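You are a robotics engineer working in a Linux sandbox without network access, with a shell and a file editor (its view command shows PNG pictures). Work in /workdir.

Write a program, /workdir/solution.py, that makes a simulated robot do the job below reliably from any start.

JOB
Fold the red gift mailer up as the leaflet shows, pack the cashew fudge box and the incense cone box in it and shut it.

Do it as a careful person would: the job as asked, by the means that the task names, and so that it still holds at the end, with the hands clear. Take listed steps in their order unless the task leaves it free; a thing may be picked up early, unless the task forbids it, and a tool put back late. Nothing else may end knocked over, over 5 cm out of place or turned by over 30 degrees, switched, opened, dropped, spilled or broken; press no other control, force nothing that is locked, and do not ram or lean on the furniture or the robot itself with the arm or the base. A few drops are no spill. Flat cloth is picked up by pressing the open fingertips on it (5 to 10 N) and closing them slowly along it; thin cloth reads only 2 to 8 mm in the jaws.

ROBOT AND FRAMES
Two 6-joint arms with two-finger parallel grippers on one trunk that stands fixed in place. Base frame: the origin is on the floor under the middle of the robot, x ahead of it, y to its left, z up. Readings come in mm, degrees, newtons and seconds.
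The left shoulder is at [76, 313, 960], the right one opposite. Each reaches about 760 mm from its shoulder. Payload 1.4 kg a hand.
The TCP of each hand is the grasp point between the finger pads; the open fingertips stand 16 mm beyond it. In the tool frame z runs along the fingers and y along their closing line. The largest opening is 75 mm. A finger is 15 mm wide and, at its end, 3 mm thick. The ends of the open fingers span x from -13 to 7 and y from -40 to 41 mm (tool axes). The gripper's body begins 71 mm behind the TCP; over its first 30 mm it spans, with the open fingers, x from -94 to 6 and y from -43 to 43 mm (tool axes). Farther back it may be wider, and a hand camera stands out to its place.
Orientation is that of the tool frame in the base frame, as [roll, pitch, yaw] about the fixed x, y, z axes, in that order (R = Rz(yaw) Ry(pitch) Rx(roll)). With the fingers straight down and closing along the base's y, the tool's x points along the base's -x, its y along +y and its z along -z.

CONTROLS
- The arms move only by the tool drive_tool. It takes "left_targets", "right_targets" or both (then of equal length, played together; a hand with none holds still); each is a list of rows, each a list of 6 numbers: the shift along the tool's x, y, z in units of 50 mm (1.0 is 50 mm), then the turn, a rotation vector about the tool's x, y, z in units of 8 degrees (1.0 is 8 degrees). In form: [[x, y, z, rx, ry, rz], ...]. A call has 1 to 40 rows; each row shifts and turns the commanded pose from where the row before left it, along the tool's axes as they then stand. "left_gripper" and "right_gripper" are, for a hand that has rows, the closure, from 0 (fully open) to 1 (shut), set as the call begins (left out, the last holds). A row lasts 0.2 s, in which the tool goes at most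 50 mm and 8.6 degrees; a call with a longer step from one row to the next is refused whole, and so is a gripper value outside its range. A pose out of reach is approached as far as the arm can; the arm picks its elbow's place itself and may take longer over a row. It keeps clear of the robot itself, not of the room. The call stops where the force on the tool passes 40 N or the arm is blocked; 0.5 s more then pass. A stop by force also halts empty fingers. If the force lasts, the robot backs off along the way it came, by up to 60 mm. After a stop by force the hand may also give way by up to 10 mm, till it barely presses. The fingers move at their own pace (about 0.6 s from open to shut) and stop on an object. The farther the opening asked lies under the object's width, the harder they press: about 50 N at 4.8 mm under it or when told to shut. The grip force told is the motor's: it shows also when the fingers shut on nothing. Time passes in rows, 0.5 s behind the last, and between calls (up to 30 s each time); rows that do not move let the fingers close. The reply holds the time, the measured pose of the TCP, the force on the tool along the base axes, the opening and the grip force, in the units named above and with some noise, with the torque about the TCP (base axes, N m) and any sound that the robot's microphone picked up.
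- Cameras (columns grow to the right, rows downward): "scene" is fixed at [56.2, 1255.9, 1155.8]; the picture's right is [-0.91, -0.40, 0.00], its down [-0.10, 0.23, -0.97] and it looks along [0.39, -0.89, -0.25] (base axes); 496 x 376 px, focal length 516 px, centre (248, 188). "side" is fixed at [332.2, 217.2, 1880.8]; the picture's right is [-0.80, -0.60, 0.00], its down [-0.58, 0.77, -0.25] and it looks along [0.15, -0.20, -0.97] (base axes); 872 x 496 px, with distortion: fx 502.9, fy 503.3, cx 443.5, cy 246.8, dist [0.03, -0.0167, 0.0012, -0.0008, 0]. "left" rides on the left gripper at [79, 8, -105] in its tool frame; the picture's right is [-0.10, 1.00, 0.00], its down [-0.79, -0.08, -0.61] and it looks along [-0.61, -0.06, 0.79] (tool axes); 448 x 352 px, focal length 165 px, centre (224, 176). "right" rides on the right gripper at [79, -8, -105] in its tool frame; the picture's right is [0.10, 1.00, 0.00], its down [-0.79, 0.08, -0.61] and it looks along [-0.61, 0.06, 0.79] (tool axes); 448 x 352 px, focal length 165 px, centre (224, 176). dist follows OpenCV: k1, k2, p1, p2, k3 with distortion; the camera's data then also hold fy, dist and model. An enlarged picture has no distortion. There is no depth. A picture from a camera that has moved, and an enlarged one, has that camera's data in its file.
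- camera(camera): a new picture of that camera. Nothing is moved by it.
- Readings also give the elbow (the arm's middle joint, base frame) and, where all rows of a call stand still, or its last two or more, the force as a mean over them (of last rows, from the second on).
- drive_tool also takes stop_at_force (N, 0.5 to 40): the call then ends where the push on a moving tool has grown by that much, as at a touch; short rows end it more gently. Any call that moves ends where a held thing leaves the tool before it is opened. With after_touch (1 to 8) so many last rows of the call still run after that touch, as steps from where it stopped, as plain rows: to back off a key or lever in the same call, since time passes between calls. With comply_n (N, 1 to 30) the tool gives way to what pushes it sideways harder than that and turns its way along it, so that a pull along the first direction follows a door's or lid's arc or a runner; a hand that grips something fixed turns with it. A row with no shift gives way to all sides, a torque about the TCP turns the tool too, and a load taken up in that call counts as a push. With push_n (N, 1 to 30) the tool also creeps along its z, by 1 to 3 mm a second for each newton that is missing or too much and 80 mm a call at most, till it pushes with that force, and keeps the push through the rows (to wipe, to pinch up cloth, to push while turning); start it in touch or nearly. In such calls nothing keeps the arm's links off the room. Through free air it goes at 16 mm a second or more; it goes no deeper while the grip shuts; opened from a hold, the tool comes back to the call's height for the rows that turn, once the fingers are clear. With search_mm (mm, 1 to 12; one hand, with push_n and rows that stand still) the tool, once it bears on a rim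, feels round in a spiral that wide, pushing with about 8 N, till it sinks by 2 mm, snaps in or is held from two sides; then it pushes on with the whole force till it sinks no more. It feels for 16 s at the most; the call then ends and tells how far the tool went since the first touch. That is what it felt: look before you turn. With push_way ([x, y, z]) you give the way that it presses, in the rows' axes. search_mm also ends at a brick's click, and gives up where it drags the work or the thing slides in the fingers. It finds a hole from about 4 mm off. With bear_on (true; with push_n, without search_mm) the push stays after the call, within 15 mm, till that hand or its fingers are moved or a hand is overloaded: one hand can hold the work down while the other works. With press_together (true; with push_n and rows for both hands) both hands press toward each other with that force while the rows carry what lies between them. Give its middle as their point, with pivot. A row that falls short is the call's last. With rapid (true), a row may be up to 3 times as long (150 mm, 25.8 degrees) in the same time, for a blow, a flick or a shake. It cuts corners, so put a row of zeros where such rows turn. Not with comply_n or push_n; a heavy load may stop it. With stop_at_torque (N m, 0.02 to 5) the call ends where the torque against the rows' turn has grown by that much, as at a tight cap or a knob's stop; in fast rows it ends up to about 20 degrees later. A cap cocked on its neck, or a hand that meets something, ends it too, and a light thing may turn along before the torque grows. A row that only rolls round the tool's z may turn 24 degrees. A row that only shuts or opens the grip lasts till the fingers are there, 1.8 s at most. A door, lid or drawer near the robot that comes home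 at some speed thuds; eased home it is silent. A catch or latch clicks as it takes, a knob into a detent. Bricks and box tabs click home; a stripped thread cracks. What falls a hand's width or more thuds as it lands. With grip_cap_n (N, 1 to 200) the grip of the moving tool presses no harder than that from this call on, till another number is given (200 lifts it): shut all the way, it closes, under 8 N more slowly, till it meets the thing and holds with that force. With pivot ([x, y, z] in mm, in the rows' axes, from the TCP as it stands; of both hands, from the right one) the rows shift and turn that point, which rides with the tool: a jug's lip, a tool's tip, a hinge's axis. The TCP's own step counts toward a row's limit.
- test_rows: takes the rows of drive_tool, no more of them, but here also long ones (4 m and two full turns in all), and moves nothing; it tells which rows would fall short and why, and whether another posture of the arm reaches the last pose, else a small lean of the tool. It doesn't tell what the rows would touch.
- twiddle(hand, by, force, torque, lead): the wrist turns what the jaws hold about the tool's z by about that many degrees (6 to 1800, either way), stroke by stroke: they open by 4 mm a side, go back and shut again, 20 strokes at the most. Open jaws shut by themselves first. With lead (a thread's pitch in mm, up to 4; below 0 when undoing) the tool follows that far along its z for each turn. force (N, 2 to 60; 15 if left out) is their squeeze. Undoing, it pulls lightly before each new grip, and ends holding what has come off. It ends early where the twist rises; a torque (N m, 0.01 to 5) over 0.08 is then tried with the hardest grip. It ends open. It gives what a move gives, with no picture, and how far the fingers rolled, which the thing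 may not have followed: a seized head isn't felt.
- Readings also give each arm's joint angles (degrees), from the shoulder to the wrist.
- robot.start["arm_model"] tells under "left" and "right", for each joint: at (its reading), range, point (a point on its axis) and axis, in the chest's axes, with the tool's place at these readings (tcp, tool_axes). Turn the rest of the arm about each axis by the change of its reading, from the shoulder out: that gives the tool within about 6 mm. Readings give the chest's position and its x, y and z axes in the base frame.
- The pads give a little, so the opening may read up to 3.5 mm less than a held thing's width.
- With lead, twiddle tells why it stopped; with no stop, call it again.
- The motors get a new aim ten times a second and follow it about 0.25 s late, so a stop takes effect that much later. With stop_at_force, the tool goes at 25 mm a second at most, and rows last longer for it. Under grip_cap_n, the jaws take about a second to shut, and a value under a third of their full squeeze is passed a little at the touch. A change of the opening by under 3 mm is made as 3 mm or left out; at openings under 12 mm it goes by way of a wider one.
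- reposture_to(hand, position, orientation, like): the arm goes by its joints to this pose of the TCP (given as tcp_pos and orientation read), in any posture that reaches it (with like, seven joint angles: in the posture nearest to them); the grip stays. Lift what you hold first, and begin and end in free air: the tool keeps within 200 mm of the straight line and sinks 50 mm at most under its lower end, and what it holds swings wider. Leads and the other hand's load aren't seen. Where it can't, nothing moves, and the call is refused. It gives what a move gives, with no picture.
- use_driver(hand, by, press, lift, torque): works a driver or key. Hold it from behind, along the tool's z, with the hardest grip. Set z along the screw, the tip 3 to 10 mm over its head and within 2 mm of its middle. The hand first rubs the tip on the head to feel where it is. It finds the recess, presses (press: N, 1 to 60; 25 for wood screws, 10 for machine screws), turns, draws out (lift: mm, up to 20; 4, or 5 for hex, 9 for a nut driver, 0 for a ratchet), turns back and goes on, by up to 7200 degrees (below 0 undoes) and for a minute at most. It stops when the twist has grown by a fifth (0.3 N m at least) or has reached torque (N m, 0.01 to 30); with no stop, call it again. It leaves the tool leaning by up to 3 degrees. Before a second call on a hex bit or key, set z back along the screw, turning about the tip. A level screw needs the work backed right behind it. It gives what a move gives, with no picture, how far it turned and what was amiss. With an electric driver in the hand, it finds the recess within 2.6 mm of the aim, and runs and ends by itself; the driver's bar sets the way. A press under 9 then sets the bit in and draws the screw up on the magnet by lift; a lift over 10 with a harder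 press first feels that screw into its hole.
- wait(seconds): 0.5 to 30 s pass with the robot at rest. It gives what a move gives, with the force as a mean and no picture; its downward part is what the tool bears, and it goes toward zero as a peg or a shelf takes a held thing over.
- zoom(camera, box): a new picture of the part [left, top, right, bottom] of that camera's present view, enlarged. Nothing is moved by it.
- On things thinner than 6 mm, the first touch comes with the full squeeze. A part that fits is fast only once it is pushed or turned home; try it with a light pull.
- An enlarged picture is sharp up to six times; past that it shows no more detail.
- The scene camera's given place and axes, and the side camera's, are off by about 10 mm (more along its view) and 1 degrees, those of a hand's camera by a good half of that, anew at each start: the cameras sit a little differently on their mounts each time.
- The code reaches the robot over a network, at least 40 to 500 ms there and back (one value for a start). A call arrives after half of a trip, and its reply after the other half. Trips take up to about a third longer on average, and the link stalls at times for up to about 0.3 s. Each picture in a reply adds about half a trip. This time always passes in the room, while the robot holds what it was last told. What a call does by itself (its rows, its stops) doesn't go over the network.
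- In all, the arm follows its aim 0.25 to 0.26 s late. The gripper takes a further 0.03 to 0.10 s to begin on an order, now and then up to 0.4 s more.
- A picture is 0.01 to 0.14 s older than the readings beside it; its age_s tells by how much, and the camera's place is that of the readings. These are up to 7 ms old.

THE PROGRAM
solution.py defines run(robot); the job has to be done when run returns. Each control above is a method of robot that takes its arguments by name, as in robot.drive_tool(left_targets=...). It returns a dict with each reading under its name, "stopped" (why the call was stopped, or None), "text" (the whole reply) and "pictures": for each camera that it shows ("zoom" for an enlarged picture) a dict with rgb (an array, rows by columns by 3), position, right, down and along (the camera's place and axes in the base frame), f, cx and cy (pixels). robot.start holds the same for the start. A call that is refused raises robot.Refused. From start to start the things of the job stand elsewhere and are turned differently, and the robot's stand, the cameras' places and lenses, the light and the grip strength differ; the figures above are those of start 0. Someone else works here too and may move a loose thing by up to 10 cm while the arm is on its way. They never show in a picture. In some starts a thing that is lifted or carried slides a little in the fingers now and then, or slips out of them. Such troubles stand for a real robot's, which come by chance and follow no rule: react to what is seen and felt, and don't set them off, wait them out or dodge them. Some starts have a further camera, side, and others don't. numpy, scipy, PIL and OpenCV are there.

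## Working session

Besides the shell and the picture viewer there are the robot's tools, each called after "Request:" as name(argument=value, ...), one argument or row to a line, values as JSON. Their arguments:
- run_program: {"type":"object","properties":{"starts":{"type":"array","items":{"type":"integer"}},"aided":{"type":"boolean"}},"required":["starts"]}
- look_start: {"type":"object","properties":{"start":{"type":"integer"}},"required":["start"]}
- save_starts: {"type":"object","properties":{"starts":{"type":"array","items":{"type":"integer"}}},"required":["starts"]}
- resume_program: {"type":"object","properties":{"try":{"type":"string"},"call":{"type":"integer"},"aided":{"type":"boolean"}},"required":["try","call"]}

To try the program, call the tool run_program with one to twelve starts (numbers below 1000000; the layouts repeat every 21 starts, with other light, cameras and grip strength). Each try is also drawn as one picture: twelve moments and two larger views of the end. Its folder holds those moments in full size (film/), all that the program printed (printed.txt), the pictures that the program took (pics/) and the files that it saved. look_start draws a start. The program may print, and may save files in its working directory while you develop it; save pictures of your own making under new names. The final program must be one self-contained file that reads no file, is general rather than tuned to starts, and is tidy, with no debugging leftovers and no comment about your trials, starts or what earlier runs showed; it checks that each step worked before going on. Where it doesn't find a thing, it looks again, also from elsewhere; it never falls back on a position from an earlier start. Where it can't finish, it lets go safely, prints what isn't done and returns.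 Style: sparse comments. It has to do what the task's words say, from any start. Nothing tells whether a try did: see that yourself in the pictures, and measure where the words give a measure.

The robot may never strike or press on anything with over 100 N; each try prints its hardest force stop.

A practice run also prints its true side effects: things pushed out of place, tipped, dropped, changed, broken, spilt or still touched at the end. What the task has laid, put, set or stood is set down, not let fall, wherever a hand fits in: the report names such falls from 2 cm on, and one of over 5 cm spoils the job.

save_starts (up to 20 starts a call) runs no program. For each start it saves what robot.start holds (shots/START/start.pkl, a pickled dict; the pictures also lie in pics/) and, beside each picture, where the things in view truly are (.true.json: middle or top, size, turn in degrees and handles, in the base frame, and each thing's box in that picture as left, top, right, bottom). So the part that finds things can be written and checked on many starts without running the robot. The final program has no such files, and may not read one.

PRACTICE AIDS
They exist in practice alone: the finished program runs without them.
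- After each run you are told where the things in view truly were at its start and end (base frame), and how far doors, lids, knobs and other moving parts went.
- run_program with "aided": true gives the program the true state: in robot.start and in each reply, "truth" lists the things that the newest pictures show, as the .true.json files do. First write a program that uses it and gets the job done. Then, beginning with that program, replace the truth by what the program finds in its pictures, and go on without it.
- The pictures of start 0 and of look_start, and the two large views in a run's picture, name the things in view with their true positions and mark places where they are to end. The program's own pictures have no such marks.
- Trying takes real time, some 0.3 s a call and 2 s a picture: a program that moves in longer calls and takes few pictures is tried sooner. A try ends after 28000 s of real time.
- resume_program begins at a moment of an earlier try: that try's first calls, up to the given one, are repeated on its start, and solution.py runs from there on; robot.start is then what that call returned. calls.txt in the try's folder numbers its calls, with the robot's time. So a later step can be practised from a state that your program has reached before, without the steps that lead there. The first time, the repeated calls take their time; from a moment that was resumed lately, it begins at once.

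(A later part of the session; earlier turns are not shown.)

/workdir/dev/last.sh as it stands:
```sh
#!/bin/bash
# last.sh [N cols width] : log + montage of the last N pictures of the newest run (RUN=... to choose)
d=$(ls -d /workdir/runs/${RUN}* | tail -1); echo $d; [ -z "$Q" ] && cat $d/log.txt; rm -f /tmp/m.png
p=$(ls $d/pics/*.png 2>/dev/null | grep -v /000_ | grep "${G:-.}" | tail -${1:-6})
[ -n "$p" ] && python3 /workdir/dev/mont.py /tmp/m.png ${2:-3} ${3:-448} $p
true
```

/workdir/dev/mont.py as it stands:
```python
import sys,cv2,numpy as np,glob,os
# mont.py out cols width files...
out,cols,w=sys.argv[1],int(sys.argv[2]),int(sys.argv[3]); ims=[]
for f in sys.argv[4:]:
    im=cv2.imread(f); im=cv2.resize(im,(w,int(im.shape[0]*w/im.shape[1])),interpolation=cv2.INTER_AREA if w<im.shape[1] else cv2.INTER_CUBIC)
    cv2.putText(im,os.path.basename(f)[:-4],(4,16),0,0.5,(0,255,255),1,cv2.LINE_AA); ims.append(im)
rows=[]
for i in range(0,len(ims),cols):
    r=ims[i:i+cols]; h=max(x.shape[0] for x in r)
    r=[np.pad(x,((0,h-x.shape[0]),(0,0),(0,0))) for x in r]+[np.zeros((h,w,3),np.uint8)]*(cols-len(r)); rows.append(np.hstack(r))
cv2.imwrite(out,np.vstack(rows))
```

Request:
resume_program(
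  try="021_start28",
  call=46,
  aided=true,
)

```text
start 28: the program crashed; ended at 182 s after 24 calls; force stops 0; side effects: gift box is still touched; picture: runs/031_start28/film.png
truly, at the start (base frame, mm): red gift mailer middle [498.0, 224.0, 741.0], turned -60.0 degrees; cashew fudge box middle [391.0, -28.0, 753.0], turned 169.0 degrees; red gift mailer inside top [502.0, 226.0, 743.0], turned -60.0 degrees; incense cone box middle [376.0, -120.0, 752.0], turned 174.0 degrees; red gift mailer left front ear middle [355.0, 288.0, 741.0], turned to -0.0 degrees (shut 90.0, open 0.0); red gift mailer front wall middle [418.0, 177.0, 741.0], turned to 0.0 degrees (shut 90.0, open 0.0); red gift mailer left outer wall middle [431.0, 341.0, 741.0], turned to 0.0 degrees (shut 90.0, open 0.0); red gift mailer left wall top middle [413.0, 371.0, 741.0], turned to 0.0 degrees (shut 90.0, open 0.0); red gift mailer left inner wall middle [396.0, 400.0, 741.0], turned to 0.0 degrees (shut 90.0, open 0.0); red gift mailer left back ear middle [514.0, 380.0, 741.0], turned to 0.0 degrees (shut 90.0, open 0.0); red gift mailer right front ear middle [483.0, 67.0, 741.0], turned to -0.0 degrees (shut 90.0, open 0.0); red gift mailer back wall middle [579.0, 270.0, 741.0], turned to -0.0 degrees (shut 90.0, open 0.0); red gift mailer right outer wall middle [566.0, 107.0, 741.0], turned to 0.0 degrees (shut 90.0, open 0.0); red gift mailer right wall top middle [583.0, 77.0, 741.0], turned to 0.0 degrees (shut 90.0, open 0.0); gold gift tray middle [384.0, -72.0, 746.0], turned 171.0 degrees; red gift mailer left lid wing middle [601.0, 416.0, 741.0], turned to 0.0 degrees (shut 90.0, open 0.0)
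truly, at the end (base frame, mm): red gift mailer middle [432.0, 187.0, 741.0], turned -4.0 degrees; cashew fudge box middle [391.0, -28.0, 753.0], turned 169.0 degrees; red gift mailer inside top [432.0, 191.0, 743.0], turned -4.0 degrees; incense cone box middle [376.0, -120.0, 752.0], turned 174.0 degrees; red gift mailer back wall middle [438.0, 280.0, 741.0], turned to 0.0 degrees (shut 90.0, open 0.0); red gift mailer front wall middle [426.0, 94.0, 742.0], turned to 0.3 degrees (shut 90.0, open 0.0); red gift mailer left back ear middle [311.0, 287.0, 742.0], turned to 0.0 degrees (shut 90.0, open 0.0); red gift mailer left outer wall middle [297.0, 196.0, 742.0], turned to 0.0 degrees (shut 90.0, open 0.0); red gift mailer left front ear middle [299.0, 104.0, 742.0], turned to 0.0 degrees (shut 90.0, open 0.0); red gift mailer lid middle [444.0, 371.0, 741.0], turned to -0.0 degrees (shut 90.0, open 0.0); red gift mailer left wall top middle [262.0, 198.0, 742.0], turned to 0.2 degrees (shut 90.0, open 0.0); red gift mailer left lid wing middle [329.0, 380.0, 742.0], turned to 0.0 degrees (shut 90.0, open 0.0); red gift mailer right back ear middle [565.0, 270.0, 742.0], turned to 0.0 degrees (shut 90.0, open 0.0); red gift mailer right outer wall middle [567.0, 178.0, 741.0], turned to 0.0 degrees (shut 90.0, open 0.0); red gift mailer left inner wall middle [228.0, 201.0, 742.0], turned to -0.0 degrees (shut 90.0, open 0.0); red gift mailer right front ear middle [553.0, 87.0, 742.0], turned to 0.0 degrees (shut 90.0, open 0.0)
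truly, parts that move: red gift mailer left front ear turns from 90 (shut) to 0 (open) degrees: -0 at the start, -0 to -0 on the way, 0 at the end; red gift mailer front wall turns from 90 (shut) to 0 (open) degrees: 0 at the start, 0 to 6.8 on the way, 0.3 at the end; red gift mailer left outer wall turns from 90 (shut) to 0 (open) degrees: 0 at the start, 0 to 0 on the way, 0 at the end; red gift mailer left wall top turns from 90 (shut) to 0 (open) degrees: 0 at the start, 0 to 0.2 on the way, 0.2 at the end; red gift mailer left inner wall turns from 90 (shut) to 0 (open) degrees: 0 at the start, 0 to 0 on the way, -0 at the end; red gift mailer left back ear turns from 90 (shut) to 0 (open) degrees: 0 at the start, 0 to 0 on the way, 0 at the end; red gift mailer right front ear turns from 90 (shut) to 0 (open) degrees: -0 at the start, -0 to -0 on the way, 0 at the end; red gift mailer back wall turns from 90 (shut) to 0 (open) degrees: -0 at the start, -0 to -0 on the way, 0 at the end
Traceback (most recent call last):
  File "solution.py", line 926, in run
    ck('drag'); front(); ck('F')
                ~~~~~^^
  File "solution.py", line 921, in front
    if r.truth.get('F',{'now':9})['now']<8: raise Failed('no')
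                                            ^^^^^^^^^^^^^^^^^^
<run_path>.Failed: no
```

```bash
cd /workdir && dev/last.sh 8 4 300
```

```text
/workdir/runs/031_start28
[451.4 187.2 740.3] -2.4 
52 fit [447.3 170.3 740.3] -12.8  q=0.99
[426.7 189.7 740.3] -2.6 
57 fit [434.2 185.  740.3] -4.1  q=0.96
== ck drag 57 55s
60 fit [432.4 189.  740.3] -3.4  q=0.82
67 -0.6/56.7(7,-3.2) 7.4/55.8(8,-0.5) 6.4/55.9(8,0.4) 5.2/58.3(8,1.5) 4.4/60.3(8,2.6)
68 tip F=1.4
69 83.3/76.0(-0,-0.9)
70 tip 
```

```bash
cd /workdir && ls -la . src dev && wc -l src/* dev/*.py
```

```text
.:
total 92
drwxr-xr-x  8 agent agent  4096 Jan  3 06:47 .
drwxr-xr-x 22 root  root   4096 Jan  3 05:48 ..
drwxr-xr-x  2 agent agent  4096 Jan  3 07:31 dev
drwxr-xr-x  2 agent agent  4096 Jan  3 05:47 pics
drwxr-xr-x 39 agent agent  4096 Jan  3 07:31 runs
drwxr-xr-x 42 agent agent  4096 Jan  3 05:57 shots
-rw-r--r--  1 agent agent 56838 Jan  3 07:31 solution.py
drwxr-xr-x  2 agent agent  4096 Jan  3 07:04 src
drwxr-xr-x  3 agent agent  4096 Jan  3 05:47 start0

dev:
total 76
drwxr-xr-x 2 agent agent 4096 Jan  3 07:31 .
drwxr-xr-x 8 agent agent 4096 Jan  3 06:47 ..
-rw-r--r-- 1 agent agent 3460 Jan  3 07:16 aid.py
-rw-r--r-- 1 agent agent  859 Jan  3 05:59 aid0.py
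-rw-r--r-- 1 agent agent 2733 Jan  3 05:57 base0.py
-rw-r--r-- 1 agent agent 2204 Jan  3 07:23 dry.py
-rw-r--r-- 1 agent agent 2959 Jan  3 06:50 geo.py
-rw-r--r-- 1 agent agent  927 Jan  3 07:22 hooks.py
-rw-r--r-- 1 agent agent 1583 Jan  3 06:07 kin0.py
-rwxr-xr-x 1 agent agent  379 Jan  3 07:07 last.sh
-rw-r--r-- 1 agent agent  138 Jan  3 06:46 lib.py
-rw-r--r-- 1 agent agent  627 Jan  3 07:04 mk.py
-rw-r--r-- 1 agent agent 4247 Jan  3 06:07 model0.py
-rw-r--r-- 1 agent agent  653 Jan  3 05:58 mont.py
-rw-r--r-- 1 agent agent  633 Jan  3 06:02 poses.pkl
-rw-r--r-- 1 agent agent  775 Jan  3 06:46 x0.py
-rw-r--r-- 1 agent agent  904 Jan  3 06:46 x1.py
-rw-r--r-- 1 agent agent 2805 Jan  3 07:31 y1.py

src:
total 52
drwxr-xr-x 2 agent agent  4096 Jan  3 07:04 .
drwxr-xr-x 8 agent agent  4096 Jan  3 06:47 ..
-rw-r--r-- 1 agent agent  2114 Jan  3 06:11 a_core.py
-rw-r--r-- 1 agent agent 11250 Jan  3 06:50 b_arm.py
-rw-r--r-- 1 agent agent  3789 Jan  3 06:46 c_shape.py
-rw-r--r-- 1 agent agent  9868 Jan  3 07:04 d_sight.py
-rw-r--r-- 1 agent agent  5356 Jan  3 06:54 e_gauge.py
-rw-r--r-- 1 agent agent   865 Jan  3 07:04 f_job.py
  107 src/a_core.py
  246 src/b_arm.py
   80 src/c_shape.py
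  222 src/d_sight.py
  122 src/e_gauge.py
   22 src/f_job.py
   59 dev/aid.py
   13 dev/aid0.py
   52 dev/base0.py
   40 dev/dry.py
   53 dev/geo.py
   17 dev/hooks.py
   30 dev/kin0.py
    3 dev/lib.py
    9 dev/mk.py
   67 dev/model0.py
   11 dev/mont.py
   13 dev/x0.py
   15 dev/x1.py
   44 dev/y1.py
 1225 total
```

```bash
cd /workdir && cat src/a_core.py src/b_arm.py src/c_shape.py
```

```text
import cv2
import numpy as np
from scipy.optimize import least_squares
from scipy.spatial.transform import Rotation

HANDS = ("left", "right")
EX, EY, EZ = np.eye(3)


class Failed(Exception):
    pass


# ---------------------------------------------------------------- geometry

def vec(*a):
    return np.array(a if len(a) > 1 else a[0], float)


def norm(v):
    return np.linalg.norm(v, axis=-1)


def unit(v):
    v = vec(v)
    return v / np.maximum(norm(v), 1e-9)[..., None]


def sind(a):
    return np.sin(np.radians(a))


def cosd(a):
    return np.cos(np.radians(a))


def atand(y, x):
    return np.degrees(np.arctan2(y, x))


def wrap(a):
    return (a + 180) % 360 - 180


def rot(v):
    return Rotation.from_rotvec(np.radians(v)).as_matrix()


def rotvec(R):
    return np.degrees(Rotation.from_matrix(R).as_rotvec())


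def about(axis, a):
    """Turn by a (degrees, may be an array) about coordinate axis 0, 1 or 2."""
    a = np.asarray(a, float)
    i, j = (axis + 1) % 3, (axis + 2) % 3
    R = np.zeros(a.shape + (3, 3))
    R[..., axis, axis] = 1
    R[..., i, i] = R[..., j, j] = cosd(a)
    R[..., j, i] = sind(a)
    R[..., i, j] = -R[..., j, i]
    return R


def pose(R=np.eye(3), p=(0, 0, 0)):
    p = vec(p)
    T = np.zeros(np.broadcast_shapes(R.shape[:-2], p.shape[:-1]) + (4, 4))
    T[..., :3, :3], T[..., :3, 3], T[..., 3, 3] = R, p, 1
    return T


def shift(*p):
    return pose(p=vec(*p))


def nudge(x):
    return pose(rot(x[3:6]), x[:3])


def flat_pose(x, y, yaw, z=0.0):
    return pose(about(2, yaw), (x, y, z))


def yaw_of(T):
    return atand(T[1, 0], T[0, 0])


def inv(T):
    R = np.swapaxes(T[..., :3, :3], -1, -2)
    return pose(R, -(R @ T[..., :3, 3:])[..., 0])


def carry(T, P):
    return vec(P) @ T[:3, :3].T + T[:3, 3]


def blend(S, T, f):
    R = S[:3, :3] @ rot(f * rotvec(S[:3, :3].T @ T[:3, :3]))
    return pose(R, S[:3, 3] + f * (T[:3, 3] - S[:3, 3]))


def facing(z, x):
    """Tool axes with the fingers along z and their straight edge toward x."""
    z = unit(z)
    x = unit(vec(x) - z * (z @ vec(x)))
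    return np.c_[x, np.cross(z, x), z]


# -------------------------------------------------------------------- arms

JOINTS = [0, 1, 3, 4, 5, 6]
LOWEST = vec(-140, -60, 24, -85, 6, -114)
HIGHEST = vec(165, 112, 168, 85, 174, 114)
STIFFNESS = vec(1.4, 1.4, 1.4, 0.175, 0.175, 0.175)  # N m per degree
FLANGE = vec([[0, 0, 1], [0, 1, 0], [-1, 0, 0]])
WRIST = vec(-44, 0, -166.3)
TIP = vec(0, 0, 16)

# Error model of an arm: base pose, joint zeros, play, sag and camera mount.
ERROR_MEAN = np.r_[np.zeros(12), 0, .1, .05, .15, .12, .2, 0, .02, .02, .35, .35, 0, np.zeros(6)]
ERROR_SPREAD = np.r_[8, 8, 8, 1, 1.2, 1, .7, 1.2, 1.2, 2.5, 2.5, 2.5,
                     .15, .01, .01, .1, .1, .2, .001, .03, .03, .2, .2, .001, 7, 7, 9, .6, .6, .6]


class Arm:
    def __init__(self, name, model, chest):
        self.name = name
        self.side = 1 if name == "left" else -1
        self.root = vec(*model["point"][0][:2], model["point"][1][2]) + chest
        self.error = ERROR_MEAN.copy()
        self.trim = np.zeros(3)
        self.mount = np.eye(4)
        self.q = self.goal = self.sent = None
        self.way = np.zeros(6)
        self.bias = np.zeros(6)
        self.force = np.zeros(3)
        self.point = TIP
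        self.opening = self.width = 75.0

    def chain(self, q):
        """Tool pose, joint points and joint axes of the ideal arm."""
        q = np.moveaxis(vec(q), -1, 0)
        R1 = about(2, -self.side * q[0])
        R2, R3, R4 = (R1 @ about(1, a) for a in (q[1], q[1] + q[2] - 90, q[1] + q[2] + q[3] - 90))
        R5 = R4 @ about(2, self.side * (q[4] - 90))
        R = R5 @ about(0, -self.side * q[5]) @ FLANGE
        shoulder = self.root + 20 * R1[..., 0]
        elbow = shoulder + 264 * R2[..., 2]
        cuff = elbow + R3 @ vec(245, 0, 60)
        wrist = cuff + 74 * R4[..., 0]
        points = np.stack([self.root + 0 * elbow, shoulder, elbow, cuff, wrist, wrist], -2)
        axes = np.stack([-self.side * R1[..., 2], R1[..., 1], R1[..., 1], R1[..., 1],
                         self.side * R4[..., 2], -self.side * R5[..., 0]], -2)
        return pose(R, wrist - R @ WRIST), points, axes

    def solve(self, T):
        """Joint angles of the ideal arm; the elbow reads under its limit where T is too far."""
        R = T[..., :3, :3]
        w = T[..., :3, 3] + R @ WRIST - self.root
        turn = atand(w[..., 1], w[..., 0])
        L = about(2, -turn) @ R @ FLANGE.T
        pitch = atand(-L[..., 2, 0], L[..., 0, 0])
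        swing = np.degrees(np.arcsin(np.clip(L[..., 1, 0], -1, 1)))
        roll = atand(-L[..., 1, 2], L[..., 1, 1])
        r = np.hypot(w[..., 0], w[..., 1]) - 20 - 74 * cosd(pitch)
        z = w[..., 2] + 74 * sind(pitch)
        fore = np.hypot(245, 60)
        c = (r * r + z * z - 264 ** 2 - fore ** 2) / (2 * 264 * fore)
        bend = np.degrees(np.arccos(np.clip(c, -1, 1)))
        q2 = atand(r, z) - atand(fore * sind(bend), 264 + fore * cosd(bend))
        q3 = bend + atand(60, 245)
        return np.stack([-self.side * turn, q2, q3 - 100 * np.maximum(c - 1, 0), pitch + 90 - q2 - q3,
                         90 + self.side * swing, -self.side * roll], -1)

    def weight(self, q):
        """Torque of gravity on each joint."""
        T, P, X = self.chain(q)
        P = np.moveaxis(P, -2, 0)
        hand = T[..., :3, 3] + T[..., :3, :3] @ vec(-42, 0, -92)
        links = [(0, P[0]), (1.24, (P[1] + P[2]) / 2), (.85, (P[2] + P[3]) / 2),
                 (.46, (P[3] + 3 * P[4]) / 4), (.35, P[4]), (.55, hand)]
        arms = np.stack([sum(m * (c - P[i]) for m, c in links[i:]) for i in range(6)], -2)
        return 9.81e-3 * (X[..., 1] * arms[..., 0] - X[..., 0] * arms[..., 1])

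    def slack(self, q, way, error):
        load = self.weight(q)
        play = np.tanh(load / 0.02)
        play[..., 0] = way
        return error[6:12] + error[12:18] * play + error[18:24] * load

    def footing(self, error):
        return shift(self.root) @ nudge(error[:6]) @ shift(-self.root)

    def model(self, q, way, error):
        return self.footing(error) @ self.chain(q + self.slack(q, way, error))[0]

    def tool(self, q=None):
        """Where the tool truly is at the motor angles q."""
        return shift(self.trim) @ self.model(self.q if q is None else q, 0, self.error)

    def angles(self, T):
        q = self.solve(inv(shift(self.trim) @ self.footing(self.error)) @ T)
        return q - self.slack(q - self.error[6:12], 0, self.error)

    def eye(self, q=None):
        return self.tool(q) @ self.mount @ nudge(self.error[24:])

    def at(self, point=None):
        return carry(self.tool(), self.point if point is None else point)

    def lever(self, q, point):
        """Motion of a tool point (m) per radian of each joint."""
        T, P, X = self.chain(q)
        return np.cross(X, carry(T, point) - P) / 1000

    def friction(self, q):
        return vec(.37, .45 + .115 * abs(self.weight(q)[1]), 1, .9, .8, .7)

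    def command(self, q, force):
        """Motor aims that hold q against friction while the tool pushes with force."""
        aim = q + self.way * self.friction(q) - vec(0, .25, 0, .1, 0, 0) + self.bias
        aim += self.lever(q, self.point) @ force / STIFFNESS
        return np.clip(aim, LOWEST - 2.5, HIGHEST + 2.5)

    def push(self):
        """Force that the tool exerts, from how far the three big joints trail their aims."""
        lag = (self.sent - self.q - self.way * self.friction(self.q) + vec(0, .25, 0, .1, 0, 0)) * STIFFNESS
        trust = 1 / (STIFFNESS * self.friction(self.q))
        return np.linalg.lstsq(self.lever(self.q, self.point) * trust[:, None], lag * trust, rcond=None)[0]


def room_in_joints(q):
    return np.minimum(q - LOWEST, HIGHEST - q).min(-1)


class Body:
    """Moves both arms along true poses, making up for their friction and softness."""

    def __init__(self, robot):
        self.robot = robot
        start = robot.start
        self.arms = {h: Arm(h, start["arm_model"][h], np.round(start["chest position"])) for h in HANDS}
        self.left, self.right = self.arms.values()
        self.heard = ""
        self.read(start)
        for h, arm in self.arms.items():
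            arm.goal = arm.sent = arm.q
            picture = start["pictures"][h]
            arm.mount = inv(arm.chain(arm.q)[0]) @ pose(facing(picture["along"], picture["right"]), picture["position"])

    def other(self, arm):
        return self.right if arm is self.left else self.left

    def read(self, reply):
        for h, arm in self.arms.items():
            R = Rotation.from_euler("xyz", reply[h + "_orientation"], degrees=True).as_matrix()
            arm.q = arm.solve(pose(R, reply[h + "_tcp_pos"]))
            arm.width = reply[h + "_gripper_width"]
        self.reply = reply

    def reposture(self, arm, q):
        T = arm.chain(q)[0]
        angles = Rotation.from_matrix(T[:3, :3]).as_euler("xyz", degrees=True)
        self.read(self.robot.reposture_to(hand=arm.name, position=T[:3, 3].tolist(), orientation=angles.tolist(),
                                          like=np.insert(q, 2, 0).tolist()))
        arm.way = np.clip((q - arm.q) / arm.friction(q), -1, 1)
        arm.sent, arm.goal = q, arm.q

    def drive(self, plans, rest=0, **options):
        """plans: for each arm a list of (motor angles, force), one for each row."""
        count = max(1, max(len(p) for p in plans.values()) + rest)
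        aims = {}
        for arm, plan in plans.items():
            aims[arm] = [arm.sent]
            for i in range(count):
                q, arm.force = plan[min(i, len(plan) - 1)] if plan else (arm.goal, arm.force)
                arm.way = np.clip(arm.way + (q - arm.goal) / 0.12, -1, 1)
                arm.bias *= np.exp(-np.abs(q - arm.goal) / 3)
                arm.goal = q
                aims[arm].append(arm.command(q, arm.force))
        rows = {arm: [] for arm in plans}
        for i in range(count):
            for parts in range(1, 40):
                steps = {}
                for arm in plans:
                    T = arm.chain(np.linspace(aims[arm][i], aims[arm][i + 1], parts + 1))[0]
                    D = inv(T[:-1]) @ T[1:]
                    steps[arm] = np.c_[D[:, :3, 3] / 50, rotvec(D[:, :3, :3]) / 8]
                if all(norm(s.reshape(-1, 3)).max() < 0.99 for s in steps.values()):
                    break
            for arm in plans:
                rows[arm] += steps[arm].tolist()
        for arm in plans:
            arm.sent = aims[arm][-1]
        for i in range(0, len(rows[arm]), 40):
            call = dict(options)
            for arm in plans:
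                call[arm.name + "_targets"] = rows[arm][i:i + 40]
                call[arm.name + "_gripper"] = float(np.clip(1 - arm.opening / 75, 0, 1))
            self.read(self.robot.drive_tool(**call))
            self.heard += self.reply["text"]
            if self.reply["stopped"] or "out of reach" in self.reply["text"]:
                for arm in plans:
                    arm.goal = arm.sent = arm.q
                    arm.way, arm.force = np.zeros(6), np.zeros(3)
                raise Failed("an arm was stopped: " + str(self.reply["stopped"] or "out of reach"))

    def track(self, arm, way, step=12.0, turn=6.0):
        """Rows through poses of the arm's working point; each is T or (T, force)."""
        S, F = arm.tool(arm.goal) @ shift(arm.point), arm.force
        poses, forces = [], []
        for item in way:
            T, G = item if isinstance(item, tuple) else (item, np.zeros(3))
            n = int(np.ceil(max(norm(T[:3, 3] - S[:3, 3]) / step, norm(rotvec(S[:3, :3].T @ T[:3, :3])) / turn,
                                norm(G - F) / 2.5, 0.5)))
            for f in np.arange(1, n + 1) / n:
                poses.append(blend(S, T, f) @ shift(-arm.point))
                forces.append(F + f * (G - F))
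            S, F = T, G
        q = arm.angles(np.array(poses))
        if room_in_joints(q).min() < -3:
            raise Failed(f"a move is beyond the {arm.name} arm's reach")
        return list(zip(q, forces))

    def move(self, arm, *way, step=12.0, turn=6.0, rest=0):
        self.drive({arm: self.track(arm, way, step, turn)}, rest)

    def swing(self, goals, rest=0):
        """Move by the joints through the given lists of angles."""
        plans = {}
        for arm, stops in goals.items():
            plans[arm], q = [], arm.goal
            for stop in stops:
                n = int(np.abs(stop - q).max() / 5) + 1
                plans[arm] += [(a, np.zeros(3)) for a in np.linspace(q, stop, n + 1)[1:]]
                q = stop
        self.drive(plans, rest)

    def settle(self, arm, within=1.2, tries=4):
        for _ in range(tries):
            if norm(arm.at() - carry(arm.tool(arm.goal), arm.point)) < within:
                return
            miss = arm.goal - arm.q
            off = np.abs(miss) * norm(arm.lever(arm.q, arm.point)) * 17.5 > within / 2
            back = off & (miss * arm.way < 0.9 * np.abs(miss))
            arm.bias = np.where(back, 0, arm.bias + 0.8 * np.clip(miss, -1, 1) * off)
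            arm.way = np.where(off, np.sign(miss), arm.way)
            self.drive({arm: []})

    def grip(self, arm, opening, rest=3, **options):
        arm.opening = opening
        self.drive({arm: []}, rest, **options)



# ------------------------------------------------------------------ shapes

CARD = 3.0
SIDES = {"L": -1, "R": 1}
WALLS = {"F": -1, "B": 1}


def cut_blank():
    """Panels as (parent, hinge point, hinge axis, outline); x runs along the box and y toward the lid."""
    def mirrored(half):
        return half + [(-x, y) for x, y in half[::-1]]

    ear = [(100.5, 65.3), (154, 65.3), (157.8, 69), (157.8, 106.3), (133, 120.3), (100.5, 122.3)]
    wing = [(92.8, 127.6), (100.2, 128.3), (109.5, 131.9), (118.5, 138.7), (128.5, 149.3), (138.6, 164.1),
            (146.3, 177.8), (146.3, 218.3), (92.8, 237.3)]
    cuts = {
        "base": (None, (0, 0), (1, 0), mirrored([(103.2, -61.5), (103.2, 61.5)])),
        "F": ("base", (0, -61.5), (-1, 0),
              mirrored([(3, -114.5), (8, -118), (10.5, -124.5), (100.5, -124.5), (100.5, -61.5)])),
        "B": ("base", (0, 61.5), (1, 0), mirrored([(100.5, 61.5), (100.5, 124.6)])),
        "lid": ("B", (0, 124.6), (1, 0), mirrored([(92.8, 124.6), (92.8, 244.1)])),
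        "tuck": ("lid", (0, 244.1), (1, 0),
                 mirrored([(87.8, 244.1), (87.8, 279), (86.2, 287.4), (81.4, 294.4), (74.4, 299.2), (66, 300.8)]))}
    for n, s in SIDES.items():
        for name, parent, hinge, outline in (
                ("earF", "F", 99.9, vec(ear) * (1, -1)), ("earB", "B", 99.9, ear), ("wing", "lid", 92, wing),
                ("outer", "base", 103.2, [(103.2, -62), (166.3, -63), (166.3, 63), (103.2, 62)]),
                ("top", "outer" + n, 166.3, [(166.3, -59), (173.2, -58.7), (173.2, 58.7), (166.3, 59)]),
                ("inner", "top" + n, 173.2, [(173.2, -58.7), (234.8, -56), (234.8, 56), (173.2, 58.7)])):
            cuts[name + n] = (parent, (s * hinge, 0), (0, -s), vec(outline) * (s, 1))
    panels = {}
    for name, (parent, hinge, axis, outline) in cuts.items():
        outline = vec(outline)
        outline = outline[::int(np.sign(cv2.contourArea(np.float32(outline), True)))]
        panels[name] = (parent, vec(*hinge, 0), vec(*axis, 0), np.c_[outline, np.zeros(len(outline))])
    return panels


PANELS = cut_blank()
CREASES = list(PANELS)[1:]


def panel_poses(folds, place=np.eye(4)):
    poses = {None: place @ shift(0, 0, CARD / 2)}
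    for name, (parent, hinge, axis, _) in PANELS.items():
        R = about(int(axis[1] != 0), axis.sum() * folds.get(name, 0))
        poses[name] = poses[parent] @ pose(R, hinge - R @ hinge)
    return poses


def block(xs, ys, zs):
    return vec([(x, y, z) for x in xs for y in ys for z in zs])


def rod(a, b, radius):
    R = facing(b - a, (.3, .5, .8))
    ring = radius * about(2, np.arange(0, 360, 45))[:, :, 0] @ R.T
    return np.r_[a + ring, b + ring]


def hand_parts(opening):
    """Corners of the convex parts of a hand, in the tool's frame."""
    cuts = [(16, -7, 3), (-6, -25, 5.5), (-27, -50, 13), (-46, -96, 22), (-65, -96, 23)]
    parts = [np.concatenate([block((x, 7), (s * opening / 2, s * (opening / 2 + y)), [z]) for z, x, y in pair])
             for s in (-1, 1) for pair in zip(cuts, cuts[1:])]
    return parts + [block((-95, 7), (-43, 43), (-60, -82)), block((-93, -70), (-15, 15), (-82, -104)),
                    block((-15, 70), (-12, 12), (-124, -110)), block((68, 102), (-20, 20), (-133, -96))]


def arm_parts(arm, q, opening):
    T = arm.tool(q)
    ideal, P, X = arm.chain(q)
    wrist = carry(T, WRIST)
    swivel = T[:3, :3] @ ideal[:3, :3].T @ X[4] * arm.side
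    return [carry(T, part) for part in hand_parts(opening)] + [
        rod(carry(T, (-44, 0, -82)), carry(T, (-44, 0, -195)), 31), rod(wrist + 30 * swivel, wrist + 98 * swivel, 35),
        rod(wrist + 45 * swivel, P[3], 28), rod(P[3] - 36 * X[3], P[3] + 36 * X[3], 35),
        rod(P[3], P[2] + 60 * np.cross(unit(P[3] - P[2]), X[2]), 32), rod(P[2], P[1], 42)]
```

```bash
cd /workdir && cat src/d_sight.py src/e_gauge.py src/f_job.py
```

```text
# ------------------------------------------------------------------- sight

class Mailer:
    def __init__(self, place, folds=None):
        self.place = place
        self.folds = dict.fromkeys(CREASES, 0.0) | (folds or {})

    def bent(self, **folds):
        return Mailer(self.place, self.folds | folds)

    def poses(self):
        return panel_poses(self.folds, self.place)


def rim_points():
    """Points along the panels' edges: the panel's number, the place and the edge's direction."""
    rows = []
    for i, (name, (_, _, _, outline)) in enumerate(PANELS.items()):
        for a, b in zip(outline, np.roll(outline, -1, 0)):
            n = max(1, int(norm(b - a) / 5))
            for p in a + np.outer(np.arange(n) + 0.5, b - a) / n:
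                if abs(p[0]) < 234 or not 18 < abs(p[1]) < 46:
                    rows.append((i, p, unit(b - a)))
    return [np.array(column) for column in zip(*rows)]


RIM_PANEL, RIM, RIM_WAY = rim_points()


def on_panels(poses, panel, points, w=1):
    T = np.array([poses[name] for name in PANELS])[panel]
    return (T[:, :3, :3] @ points[..., None])[..., 0] + w * T[:, :3, 3]


def redness(rgb):
    r, g, b = np.moveaxis(rgb, -1, 0)
    return (r - 1.6 * g + 0.6 * np.minimum(b, g)) / (r + g + b + 30)


def sample(image, xy, outside=0):
    xy = np.float32(np.clip(xy, -9, 9999))
    return cv2.remap(image, xy.reshape(-1, xy.shape[-2], 2), None, cv2.INTER_LINEAR,
                     borderValue=outside).reshape(xy.shape[:-1] + image.shape[2:])


class View:
    def __init__(self, picture):
        self.rgb = np.float32(picture["rgb"])
        self.f = picture["f"]
        self.centre = vec(picture["cx"], picture["cy"]) - 0.5
        self.T = pose(facing(picture["along"], picture["right"]), picture["position"])
        self.hidden = np.zeros(self.rgb.shape[:2], np.uint8)

    def project(self, P, T=None):
        d = carry(inv(self.T if T is None else T), P)
        return d[..., :2] / np.maximum(d[..., 2:], 1e-3) * self.f + self.centre

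    def rays(self, xy):
        xy = (vec(xy) - self.centre) / self.f
        return np.concatenate([xy, np.ones_like(xy[..., :1])], -1) @ self.T[:3, :3].T

    def paint(self, image, corners, convex=False):
        """Fill a polygon or a convex body, cut off just ahead of the camera."""
        d = carry(inv(self.T), corners)
        ahead = d[:, 2] > 8
        if not ahead.all():
            pairs = np.argwhere(np.outer(ahead, ~ahead)) if convex else [(i - 1, i) for i in range(len(d))]
            kept = []
            for i, j in pairs:
                if ahead[i]:
                    kept.append(d[i])
                if ahead[i] != ahead[j]:
                    kept.append(d[i] + (d[j] - d[i]) * (8 - d[i, 2]) / (d[j, 2] - d[i, 2]))
            d = vec(kept)
        if len(d):
            xy = np.int32(8 * (d[:, :2] / d[:, 2:] * self.f + self.centre))
            cv2.fillPoly(image, [cv2.convexHull(xy) if convex else xy], 255, shift=3)

    def hide(self, parts, margin):
        self.hidden[:] = 0
        for part in parts:
            self.paint(self.hidden, part, convex=True)
        self.hidden = cv2.dilate(self.hidden, np.ones((2 * margin + 1,) * 2, np.uint8))

    def sees(self, xy):
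        return sample(self.hidden, xy, 255) == 0

    def rim(self, poses):
        """The outer one of the two edges of each cut, with its pixel and outward direction."""
        faces = [RIM + (0, 0, z) for z in (CARD / 2, -CARD / 2)]
        P = [on_panels(poses, RIM_PANEL, p) for p in faces]
        x = [self.project(p) for p in P]
        along = unit(self.project(P[0] + on_panels(poses, RIM_PANEL, RIM_WAY, 0)) - x[0])
        n = along[:, ::-1] * (1, -1)
        out = self.project(P[0] + on_panels(poses, RIM_PANEL, np.cross(RIM_WAY, EZ), 0)) - x[0]
        n *= np.sign((out * n).sum(1))[:, None]
        upper = (((x[0] - x[1]) * n).sum(1) > 0)[:, None]
        return np.where(upper, *faces), np.where(upper, *x), n

    def match_outline(self, poses, reach):
        """Pair points of the mailer's silhouette with the nearest end of the red."""
        shape = np.zeros_like(self.hidden)
        for name, panel in PANELS.items():
            self.paint(shape, carry(poses[name], panel[3]))
        local, x, n = self.rim(poses)
        probes = x[:, None] + vec(2, 4, 6)[:, None] * n[:, None]
        chosen = np.flatnonzero(self.sees(x) & (sample(shape, probes) < 128).all(1))
        if not len(chosen):
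            return RIM_PANEL[chosen], local[chosen], x[chosen], n[chosen], 0
        x, n = x[chosen], n[chosen]
        s = np.arange(-reach - 3, reach + 3.01, 0.5)
        line = x[:, None] + s[:, None] * n[:, None]
        rgb, seen = sample(self.rgb, line), self.sees(line)
        red, green, level = redness(rgb), rgb[..., 1], rgb @ (1, -1.6, 0.6)
        drop = np.maximum(level[:, :-2] - level[:, 2:], 0)
        score = drop[:, 5:-5] * ((red[:, 2:-10] > 0.17) & (red[:, 10:-2] < 0.12) & seen[:, :-12] & seen[:, 12:]
                                 & (green[:, 12:] > 1.1 * green[:, :-12]))
        k = (score * (1 - 0.5 * (s[6:-6] / reach) ** 2)).argmax(1)
        rows = np.arange(len(k))
        weight = drop[rows[:, None], k[:, None] + np.arange(2, 9)] ** 2 + 1e-9
        found = x + (s[k + 6] + 0.5 * weight @ np.arange(-3, 4) / weight.sum(1))[:, None] * n
        ok = score[rows, k] > 3
        return RIM_PANEL[chosen][ok], local[chosen][ok], found[ok], n[ok], len(chosen)


def robust_step(miss, x, spread, scale):
    """One Gauss-Newton step with outliers weighed down and x held to zero within spread."""
    e = miss(x)
    J = np.stack([(miss(x + d) - e) / 0.01 for d in 0.01 * np.eye(len(x))], -1)
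    step = np.zeros(len(x))
    for wide in (8, 4, 2, 1, 1, 1):
        w = 1 / ((wide * scale) ** 2 + (e + J @ step) ** 2)
        H = J.T @ (J * w[:, None]) + np.diag(spread ** -2.0)
        step = -np.linalg.solve(H, J.T @ (w * e) + x / spread ** 2)
    return x + step, H, e + J @ step


def locate_camera(view, mailer, reaches=(24, 18, 12, 8, 5, 3, 3)):
    """Correct a view's pose by the mailer; tells how well that pins it, or None."""
    poses, guess, x = mailer.poses(), view.T, np.zeros(6)
    for reach in reaches:
        panel, local, found, n, sought = view.match_outline(poses, reach)
        if len(panel) < 40:
            break
        P = on_panels(poses, panel, local)
        x, H, e = robust_step(lambda d: ((view.project(P, guess @ nudge(d)) - found) * n).sum(1),
                              x, vec(20, 20, 20, 5, 5, 5), reach / 8)
        view.T = guess @ nudge(x)
    else:
        if (np.abs(e) < 1).sum() > max(60, 0.6 * sought):
            return H
    view.T = guess


def table_grid(z, cell):
    x, y = np.meshgrid(np.arange(0, 1000, cell), np.arange(-700, 900, cell))
    return np.stack([x, y, z + 0 * x], -1)


def spot_blank(view, z, cell=8):
    """The flat blank's rough place in one view, and how well it fits."""
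    grid = table_grid(z, cell)
    xy = view.project(grid)
    red = np.float32(view.sees(xy) * np.where(redness(sample(view.rgb, xy)) > 0.16, 1, -1))
    half, best = 350 // cell, (0, None)
    for yaw in range(0, 360, 5):
        shape = np.zeros((2 * half + 1,) * 2, np.float32)
        for panel in PANELS.values():
            cv2.fillPoly(shape, [np.int32(8 * ((panel[3] @ about(2, yaw).T)[:, :2] / cell + half))], 1, shift=3)
        pattern = 2 * shape - cv2.dilate(shape, cv2.getStructuringElement(cv2.MORPH_ELLIPSE, (11, 11)))
        score = cv2.filter2D(red, -1, pattern / np.abs(pattern).sum(), borderType=cv2.BORDER_CONSTANT)
        at = np.unravel_index(score.argmax(), score.shape)
        if score[at] > best[0]:
            best = score[at], flat_pose(*grid[at][:2], yaw, z)
    return best


APEX = vec([(6.5, -38.2, 16), (6.5, 38.2, 16)])


def find_fingertips(views, mount):
    """Pixels of the open fingers' ends, which stay dark whatever passes behind them."""
    bright = np.quantile([view.rgb @ (1, 0, -0.8) for view in views], 0.6, axis=0).astype(np.float32)
    view, tips = views[0], []
    for apex in APEX:
        x = view.project(apex, mount)
        ahead = unit(x - view.project(apex + (0, apex[1] / 12, -20), mount))
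        a, b = np.meshgrid(np.arange(-28, 28, 0.25), np.arange(-34, 20, 0.25))
        xy = x + a[..., None] * ahead[::-1] * (1, -1) + b[..., None] * ahead
        patch = sample(bright, xy)
        dark = np.uint8(patch < (np.quantile(patch, 0.04) + np.quantile(patch, 0.55)) / 2)
        labels = cv2.connectedComponents(dark)[1]
        finger = labels == 1 + np.bincount(labels[0], minlength=2)[1:].argmax()
        if not finger.any() or finger[-1].any():
            return None
        end = b[finger].max()
        tips.append(xy[finger & (b > end - 2)].mean(0) + 0.75 * ahead)
    return vec(tips)


def fit_mailer(views, guess, doubts, reaches=(24, 18, 12, 8, 5, 3, 3)):
    """The mailer's place and folds that best explain the views, and the share of its edges found."""
    names = list(doubts)
    spread = np.r_[30, 30, 15, [doubts[name] for name in names], [0.3] * 2 * len(views)]

    def state(x):
        return Mailer(guess.place @ flat_pose(*x[:3]),
                      guess.folds | {name: guess.folds[name] + d for name, d in zip(names, x[3:])})

    def miss(x):
        poses, out = state(x).poses(), []
        for view, slip, (panel, local, found, n, _) in zip(views, x[3 + len(names):].reshape(-1, 2), matches):
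            out.append((((view.project(on_panels(poses, panel, local)) - found) * 165 / view.f + slip) * n).sum(1))
        return np.concatenate(out)

    x = np.zeros(len(spread))
    for reach in reaches:
        matches = [view.match_outline(state(x).poses(), reach) for view in views]
        x, _, e = robust_step(miss, x, spread, reach / 8)
    return state(x), (np.abs(e) < 1).sum() / max(100, sum(match[-1] for match in matches))


# ------------------------------------------------------------- calibration

PARK = vec(0, -25, 110, 72, 90, 0)
DIRECTIONS = unit(np.random.default_rng(0).normal(size=(400, 3)))


def gap_between(parts, others):
    low = vec([(p @ DIRECTIONS.T).min(0) for p in parts])
    high = vec([(p @ DIRECTIONS.T).max(0) for p in others])
    return (low[:, None] - high).max(2).min()


def take_view(body, arm, margin=4):
    view = View(body.robot.camera(camera=arm.name)["pictures"][arm.name])
    view.T = arm.eye()
    other = body.other(arm)
    view.hide([carry(arm.tool(), part) for part in hand_parts(arm.width)[:-2]]
              + arm_parts(arm, arm.q, arm.width)[-6:] + arm_parts(other, other.q, other.width), margin)
    return view


def viewpoints(arm, mailer, lens, count):
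    """Postures, as unlike as may be, from which the hand's camera sees the blank."""
    table = mailer.place[2, 3]
    hull = np.r_[block((-96, 7), (-60, 60), (-82, 16)), block([102], (-20, 20), (-133, -96))]

    def safe(q):
        T = arm.chain(q)[0]
        P = hull @ np.swapaxes(T[..., :3, :3], -1, -2) + T[..., None, :3, 3]
        x, y, z = np.moveaxis(P, -1, 0)
        return ((z > table + 70) & (x < 590) & (arm.side * y > -120) & ((x > 190) | (z > arm.root[2] + 40))).all(-1)

    q = np.random.default_rng(1).uniform((-45, 0, 32, 0, 40, -105), (70, 85, 140, 80, 140, 105), (20000, 6))
    q = q[safe(q) & (arm.chain(q)[0][:, 2, 3] < table + 190)]
    rim = carry(mailer.place, RIM[::12])
    eyes = arm.chain(q)[0] @ arm.mount
    worth = vec([lens.sees(lens.project(rim, T)).mean() - norm(rim - T[:3, 3]).mean() / 1500 for T in eyes])
    q = q[np.argsort(-worth)[:len(q) // 3]]
    tour = [arm.goal]
    for _ in range(count):
        novelty = norm((q[:, None] - tour) / (30, 30, 40, 25, 25, 70)).min(1)
        tour += [next((stop for stop in q[np.argsort(-novelty)] if safe(np.linspace(tour[-1], stop, 12)[1:]).all()),
                      tour[-1])]
    return tour[1:]


class Gauge:
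    """Learns the true geometry of the arms from what their cameras see of the blank."""

    def __init__(self, body):
        self.body = body
        self.places = []
        self.sights = {arm: [] for arm in body.arms.values()}
        self.tips = {}

    def note(self, arm, view, mailer):
        H = locate_camera(view, mailer)
        if H is not None:
            doubt = 6 * np.linalg.inv(H) + np.diag(vec(.5, .5, .5, .15, .15, .15) ** 2)
            self.sights[arm].append((arm.q, arm.way[0], len(self.places) - 1, inv(mailer.place) @ view.T,
                                     np.linalg.cholesky(np.linalg.inv(doubt)).T))
        return H is not None

    def misfit(self, arm, error, places):
        out = [(error - ERROR_MEAN) / ERROR_SPREAD]
        if self.sights[arm]:
            q, way, which, seen, weight = (np.array(column) for column in zip(*self.sights[arm]))
            D = inv(places[which] @ seen) @ arm.model(q, way, error) @ arm.mount @ nudge(error[24:])
            out.append((weight @ np.c_[D[:, :3, 3], rotvec(D[:, :3, :3])][..., None]).ravel())
        if arm in self.tips:
            lens, pixels = self.tips[arm]
            out.append((lens.project(APEX, arm.mount @ nudge(error[24:])) - pixels).ravel() / 0.25)
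        return np.concatenate(out)

    def solve(self):
        """Fit both arms and the places where the blank has lain; gives its present place."""
        arms, n = list(self.sights), len(ERROR_MEAN)

        def places(x):
            return np.array([flat_pose(*p) for p in x[2 * n:].reshape(-1, 4)])

        def misfit(x):
            return np.concatenate([self.misfit(arm, x[i * n:i * n + n], places(x)) for i, arm in enumerate(arms)])

        x = np.concatenate([arm.error for arm in arms] + [(*T[:2, 3], yaw_of(T), T[2, 3]) for T in self.places])
        x = least_squares(misfit, x, loss="soft_l1", f_scale=3, x_scale="jac", max_nfev=10, ftol=1e-3).x
        for i, arm in enumerate(arms):
            arm.error = x[i * n:i * n + n]
        self.places = list(places(x))
        return self.places[-1]

    def tour(self, arm, mailer, lens, count):
        views = []
        for q in viewpoints(arm, mailer, lens, count):
            self.body.swing({arm: [q]}, rest=1)
            views.append(take_view(self.body, arm, 12))
            if self.note(arm, views[-1], mailer) and len(self.sights[arm]) in (2, 4):
                mailer.place = self.solve()
        self.solve()
        tips = find_fingertips(views, arm.mount @ nudge(arm.error[24:]))
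        if tips is not None:
            self.tips[arm] = lens, tips
        self.body.swing({arm: [np.r_[arm.goal[0], PARK[1:]], PARK]})
        mailer.place = self.solve()

    def calibrate(self):
        body = self.body
        arms = sorted(body.arms.values(), key=lambda arm: arm.side * arm.at()[1])
        for arm in arms:
            body.reposture(arm, PARK)
        lenses = {arm: take_view(body, arm, 12) for arm in arms}
        score, place = max((spot_blank(view, 740) for view in lenses.values()), key=lambda found: found[0])
        mailer = Mailer(place)
        self.places.append(place)
        for arm in body.arms.values():
            self.note(arm, lenses[arm], mailer)
        mailer.place = self.solve()
        for arm in body.arms.values():
            self.tour(arm, mailer, lenses[arm], 10)
        return mailer


# ----------------------------------------------------------------- the job

def lean(toward, tilt, edge):
    """Tool axes: fingers down, their ends tilted toward one bearing and their straight edge facing another."""
    return rot(tilt * vec(sind(toward), -cosd(toward), 0)) @ facing(-EZ, (cosd(edge), sind(edge), 0))


class Job:
    def __init__(self, robot):
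        self.body = Body(robot)
        self.mailer = None

    def at(self, p, R, force=None):
        """A pose, and the force to push with, given in the mailer's frame."""
        T = self.mailer.place @ pose(R, p)
        return T if force is None else (T, self.mailer.place[:3, :3] @ vec(force))

    def look(self, arms=None, **doubts):
        views = [take_view(self.body, arm) for arm in arms or self.body.arms.values()]
        self.mailer, share = fit_mailer(views, self.mailer, doubts)
```

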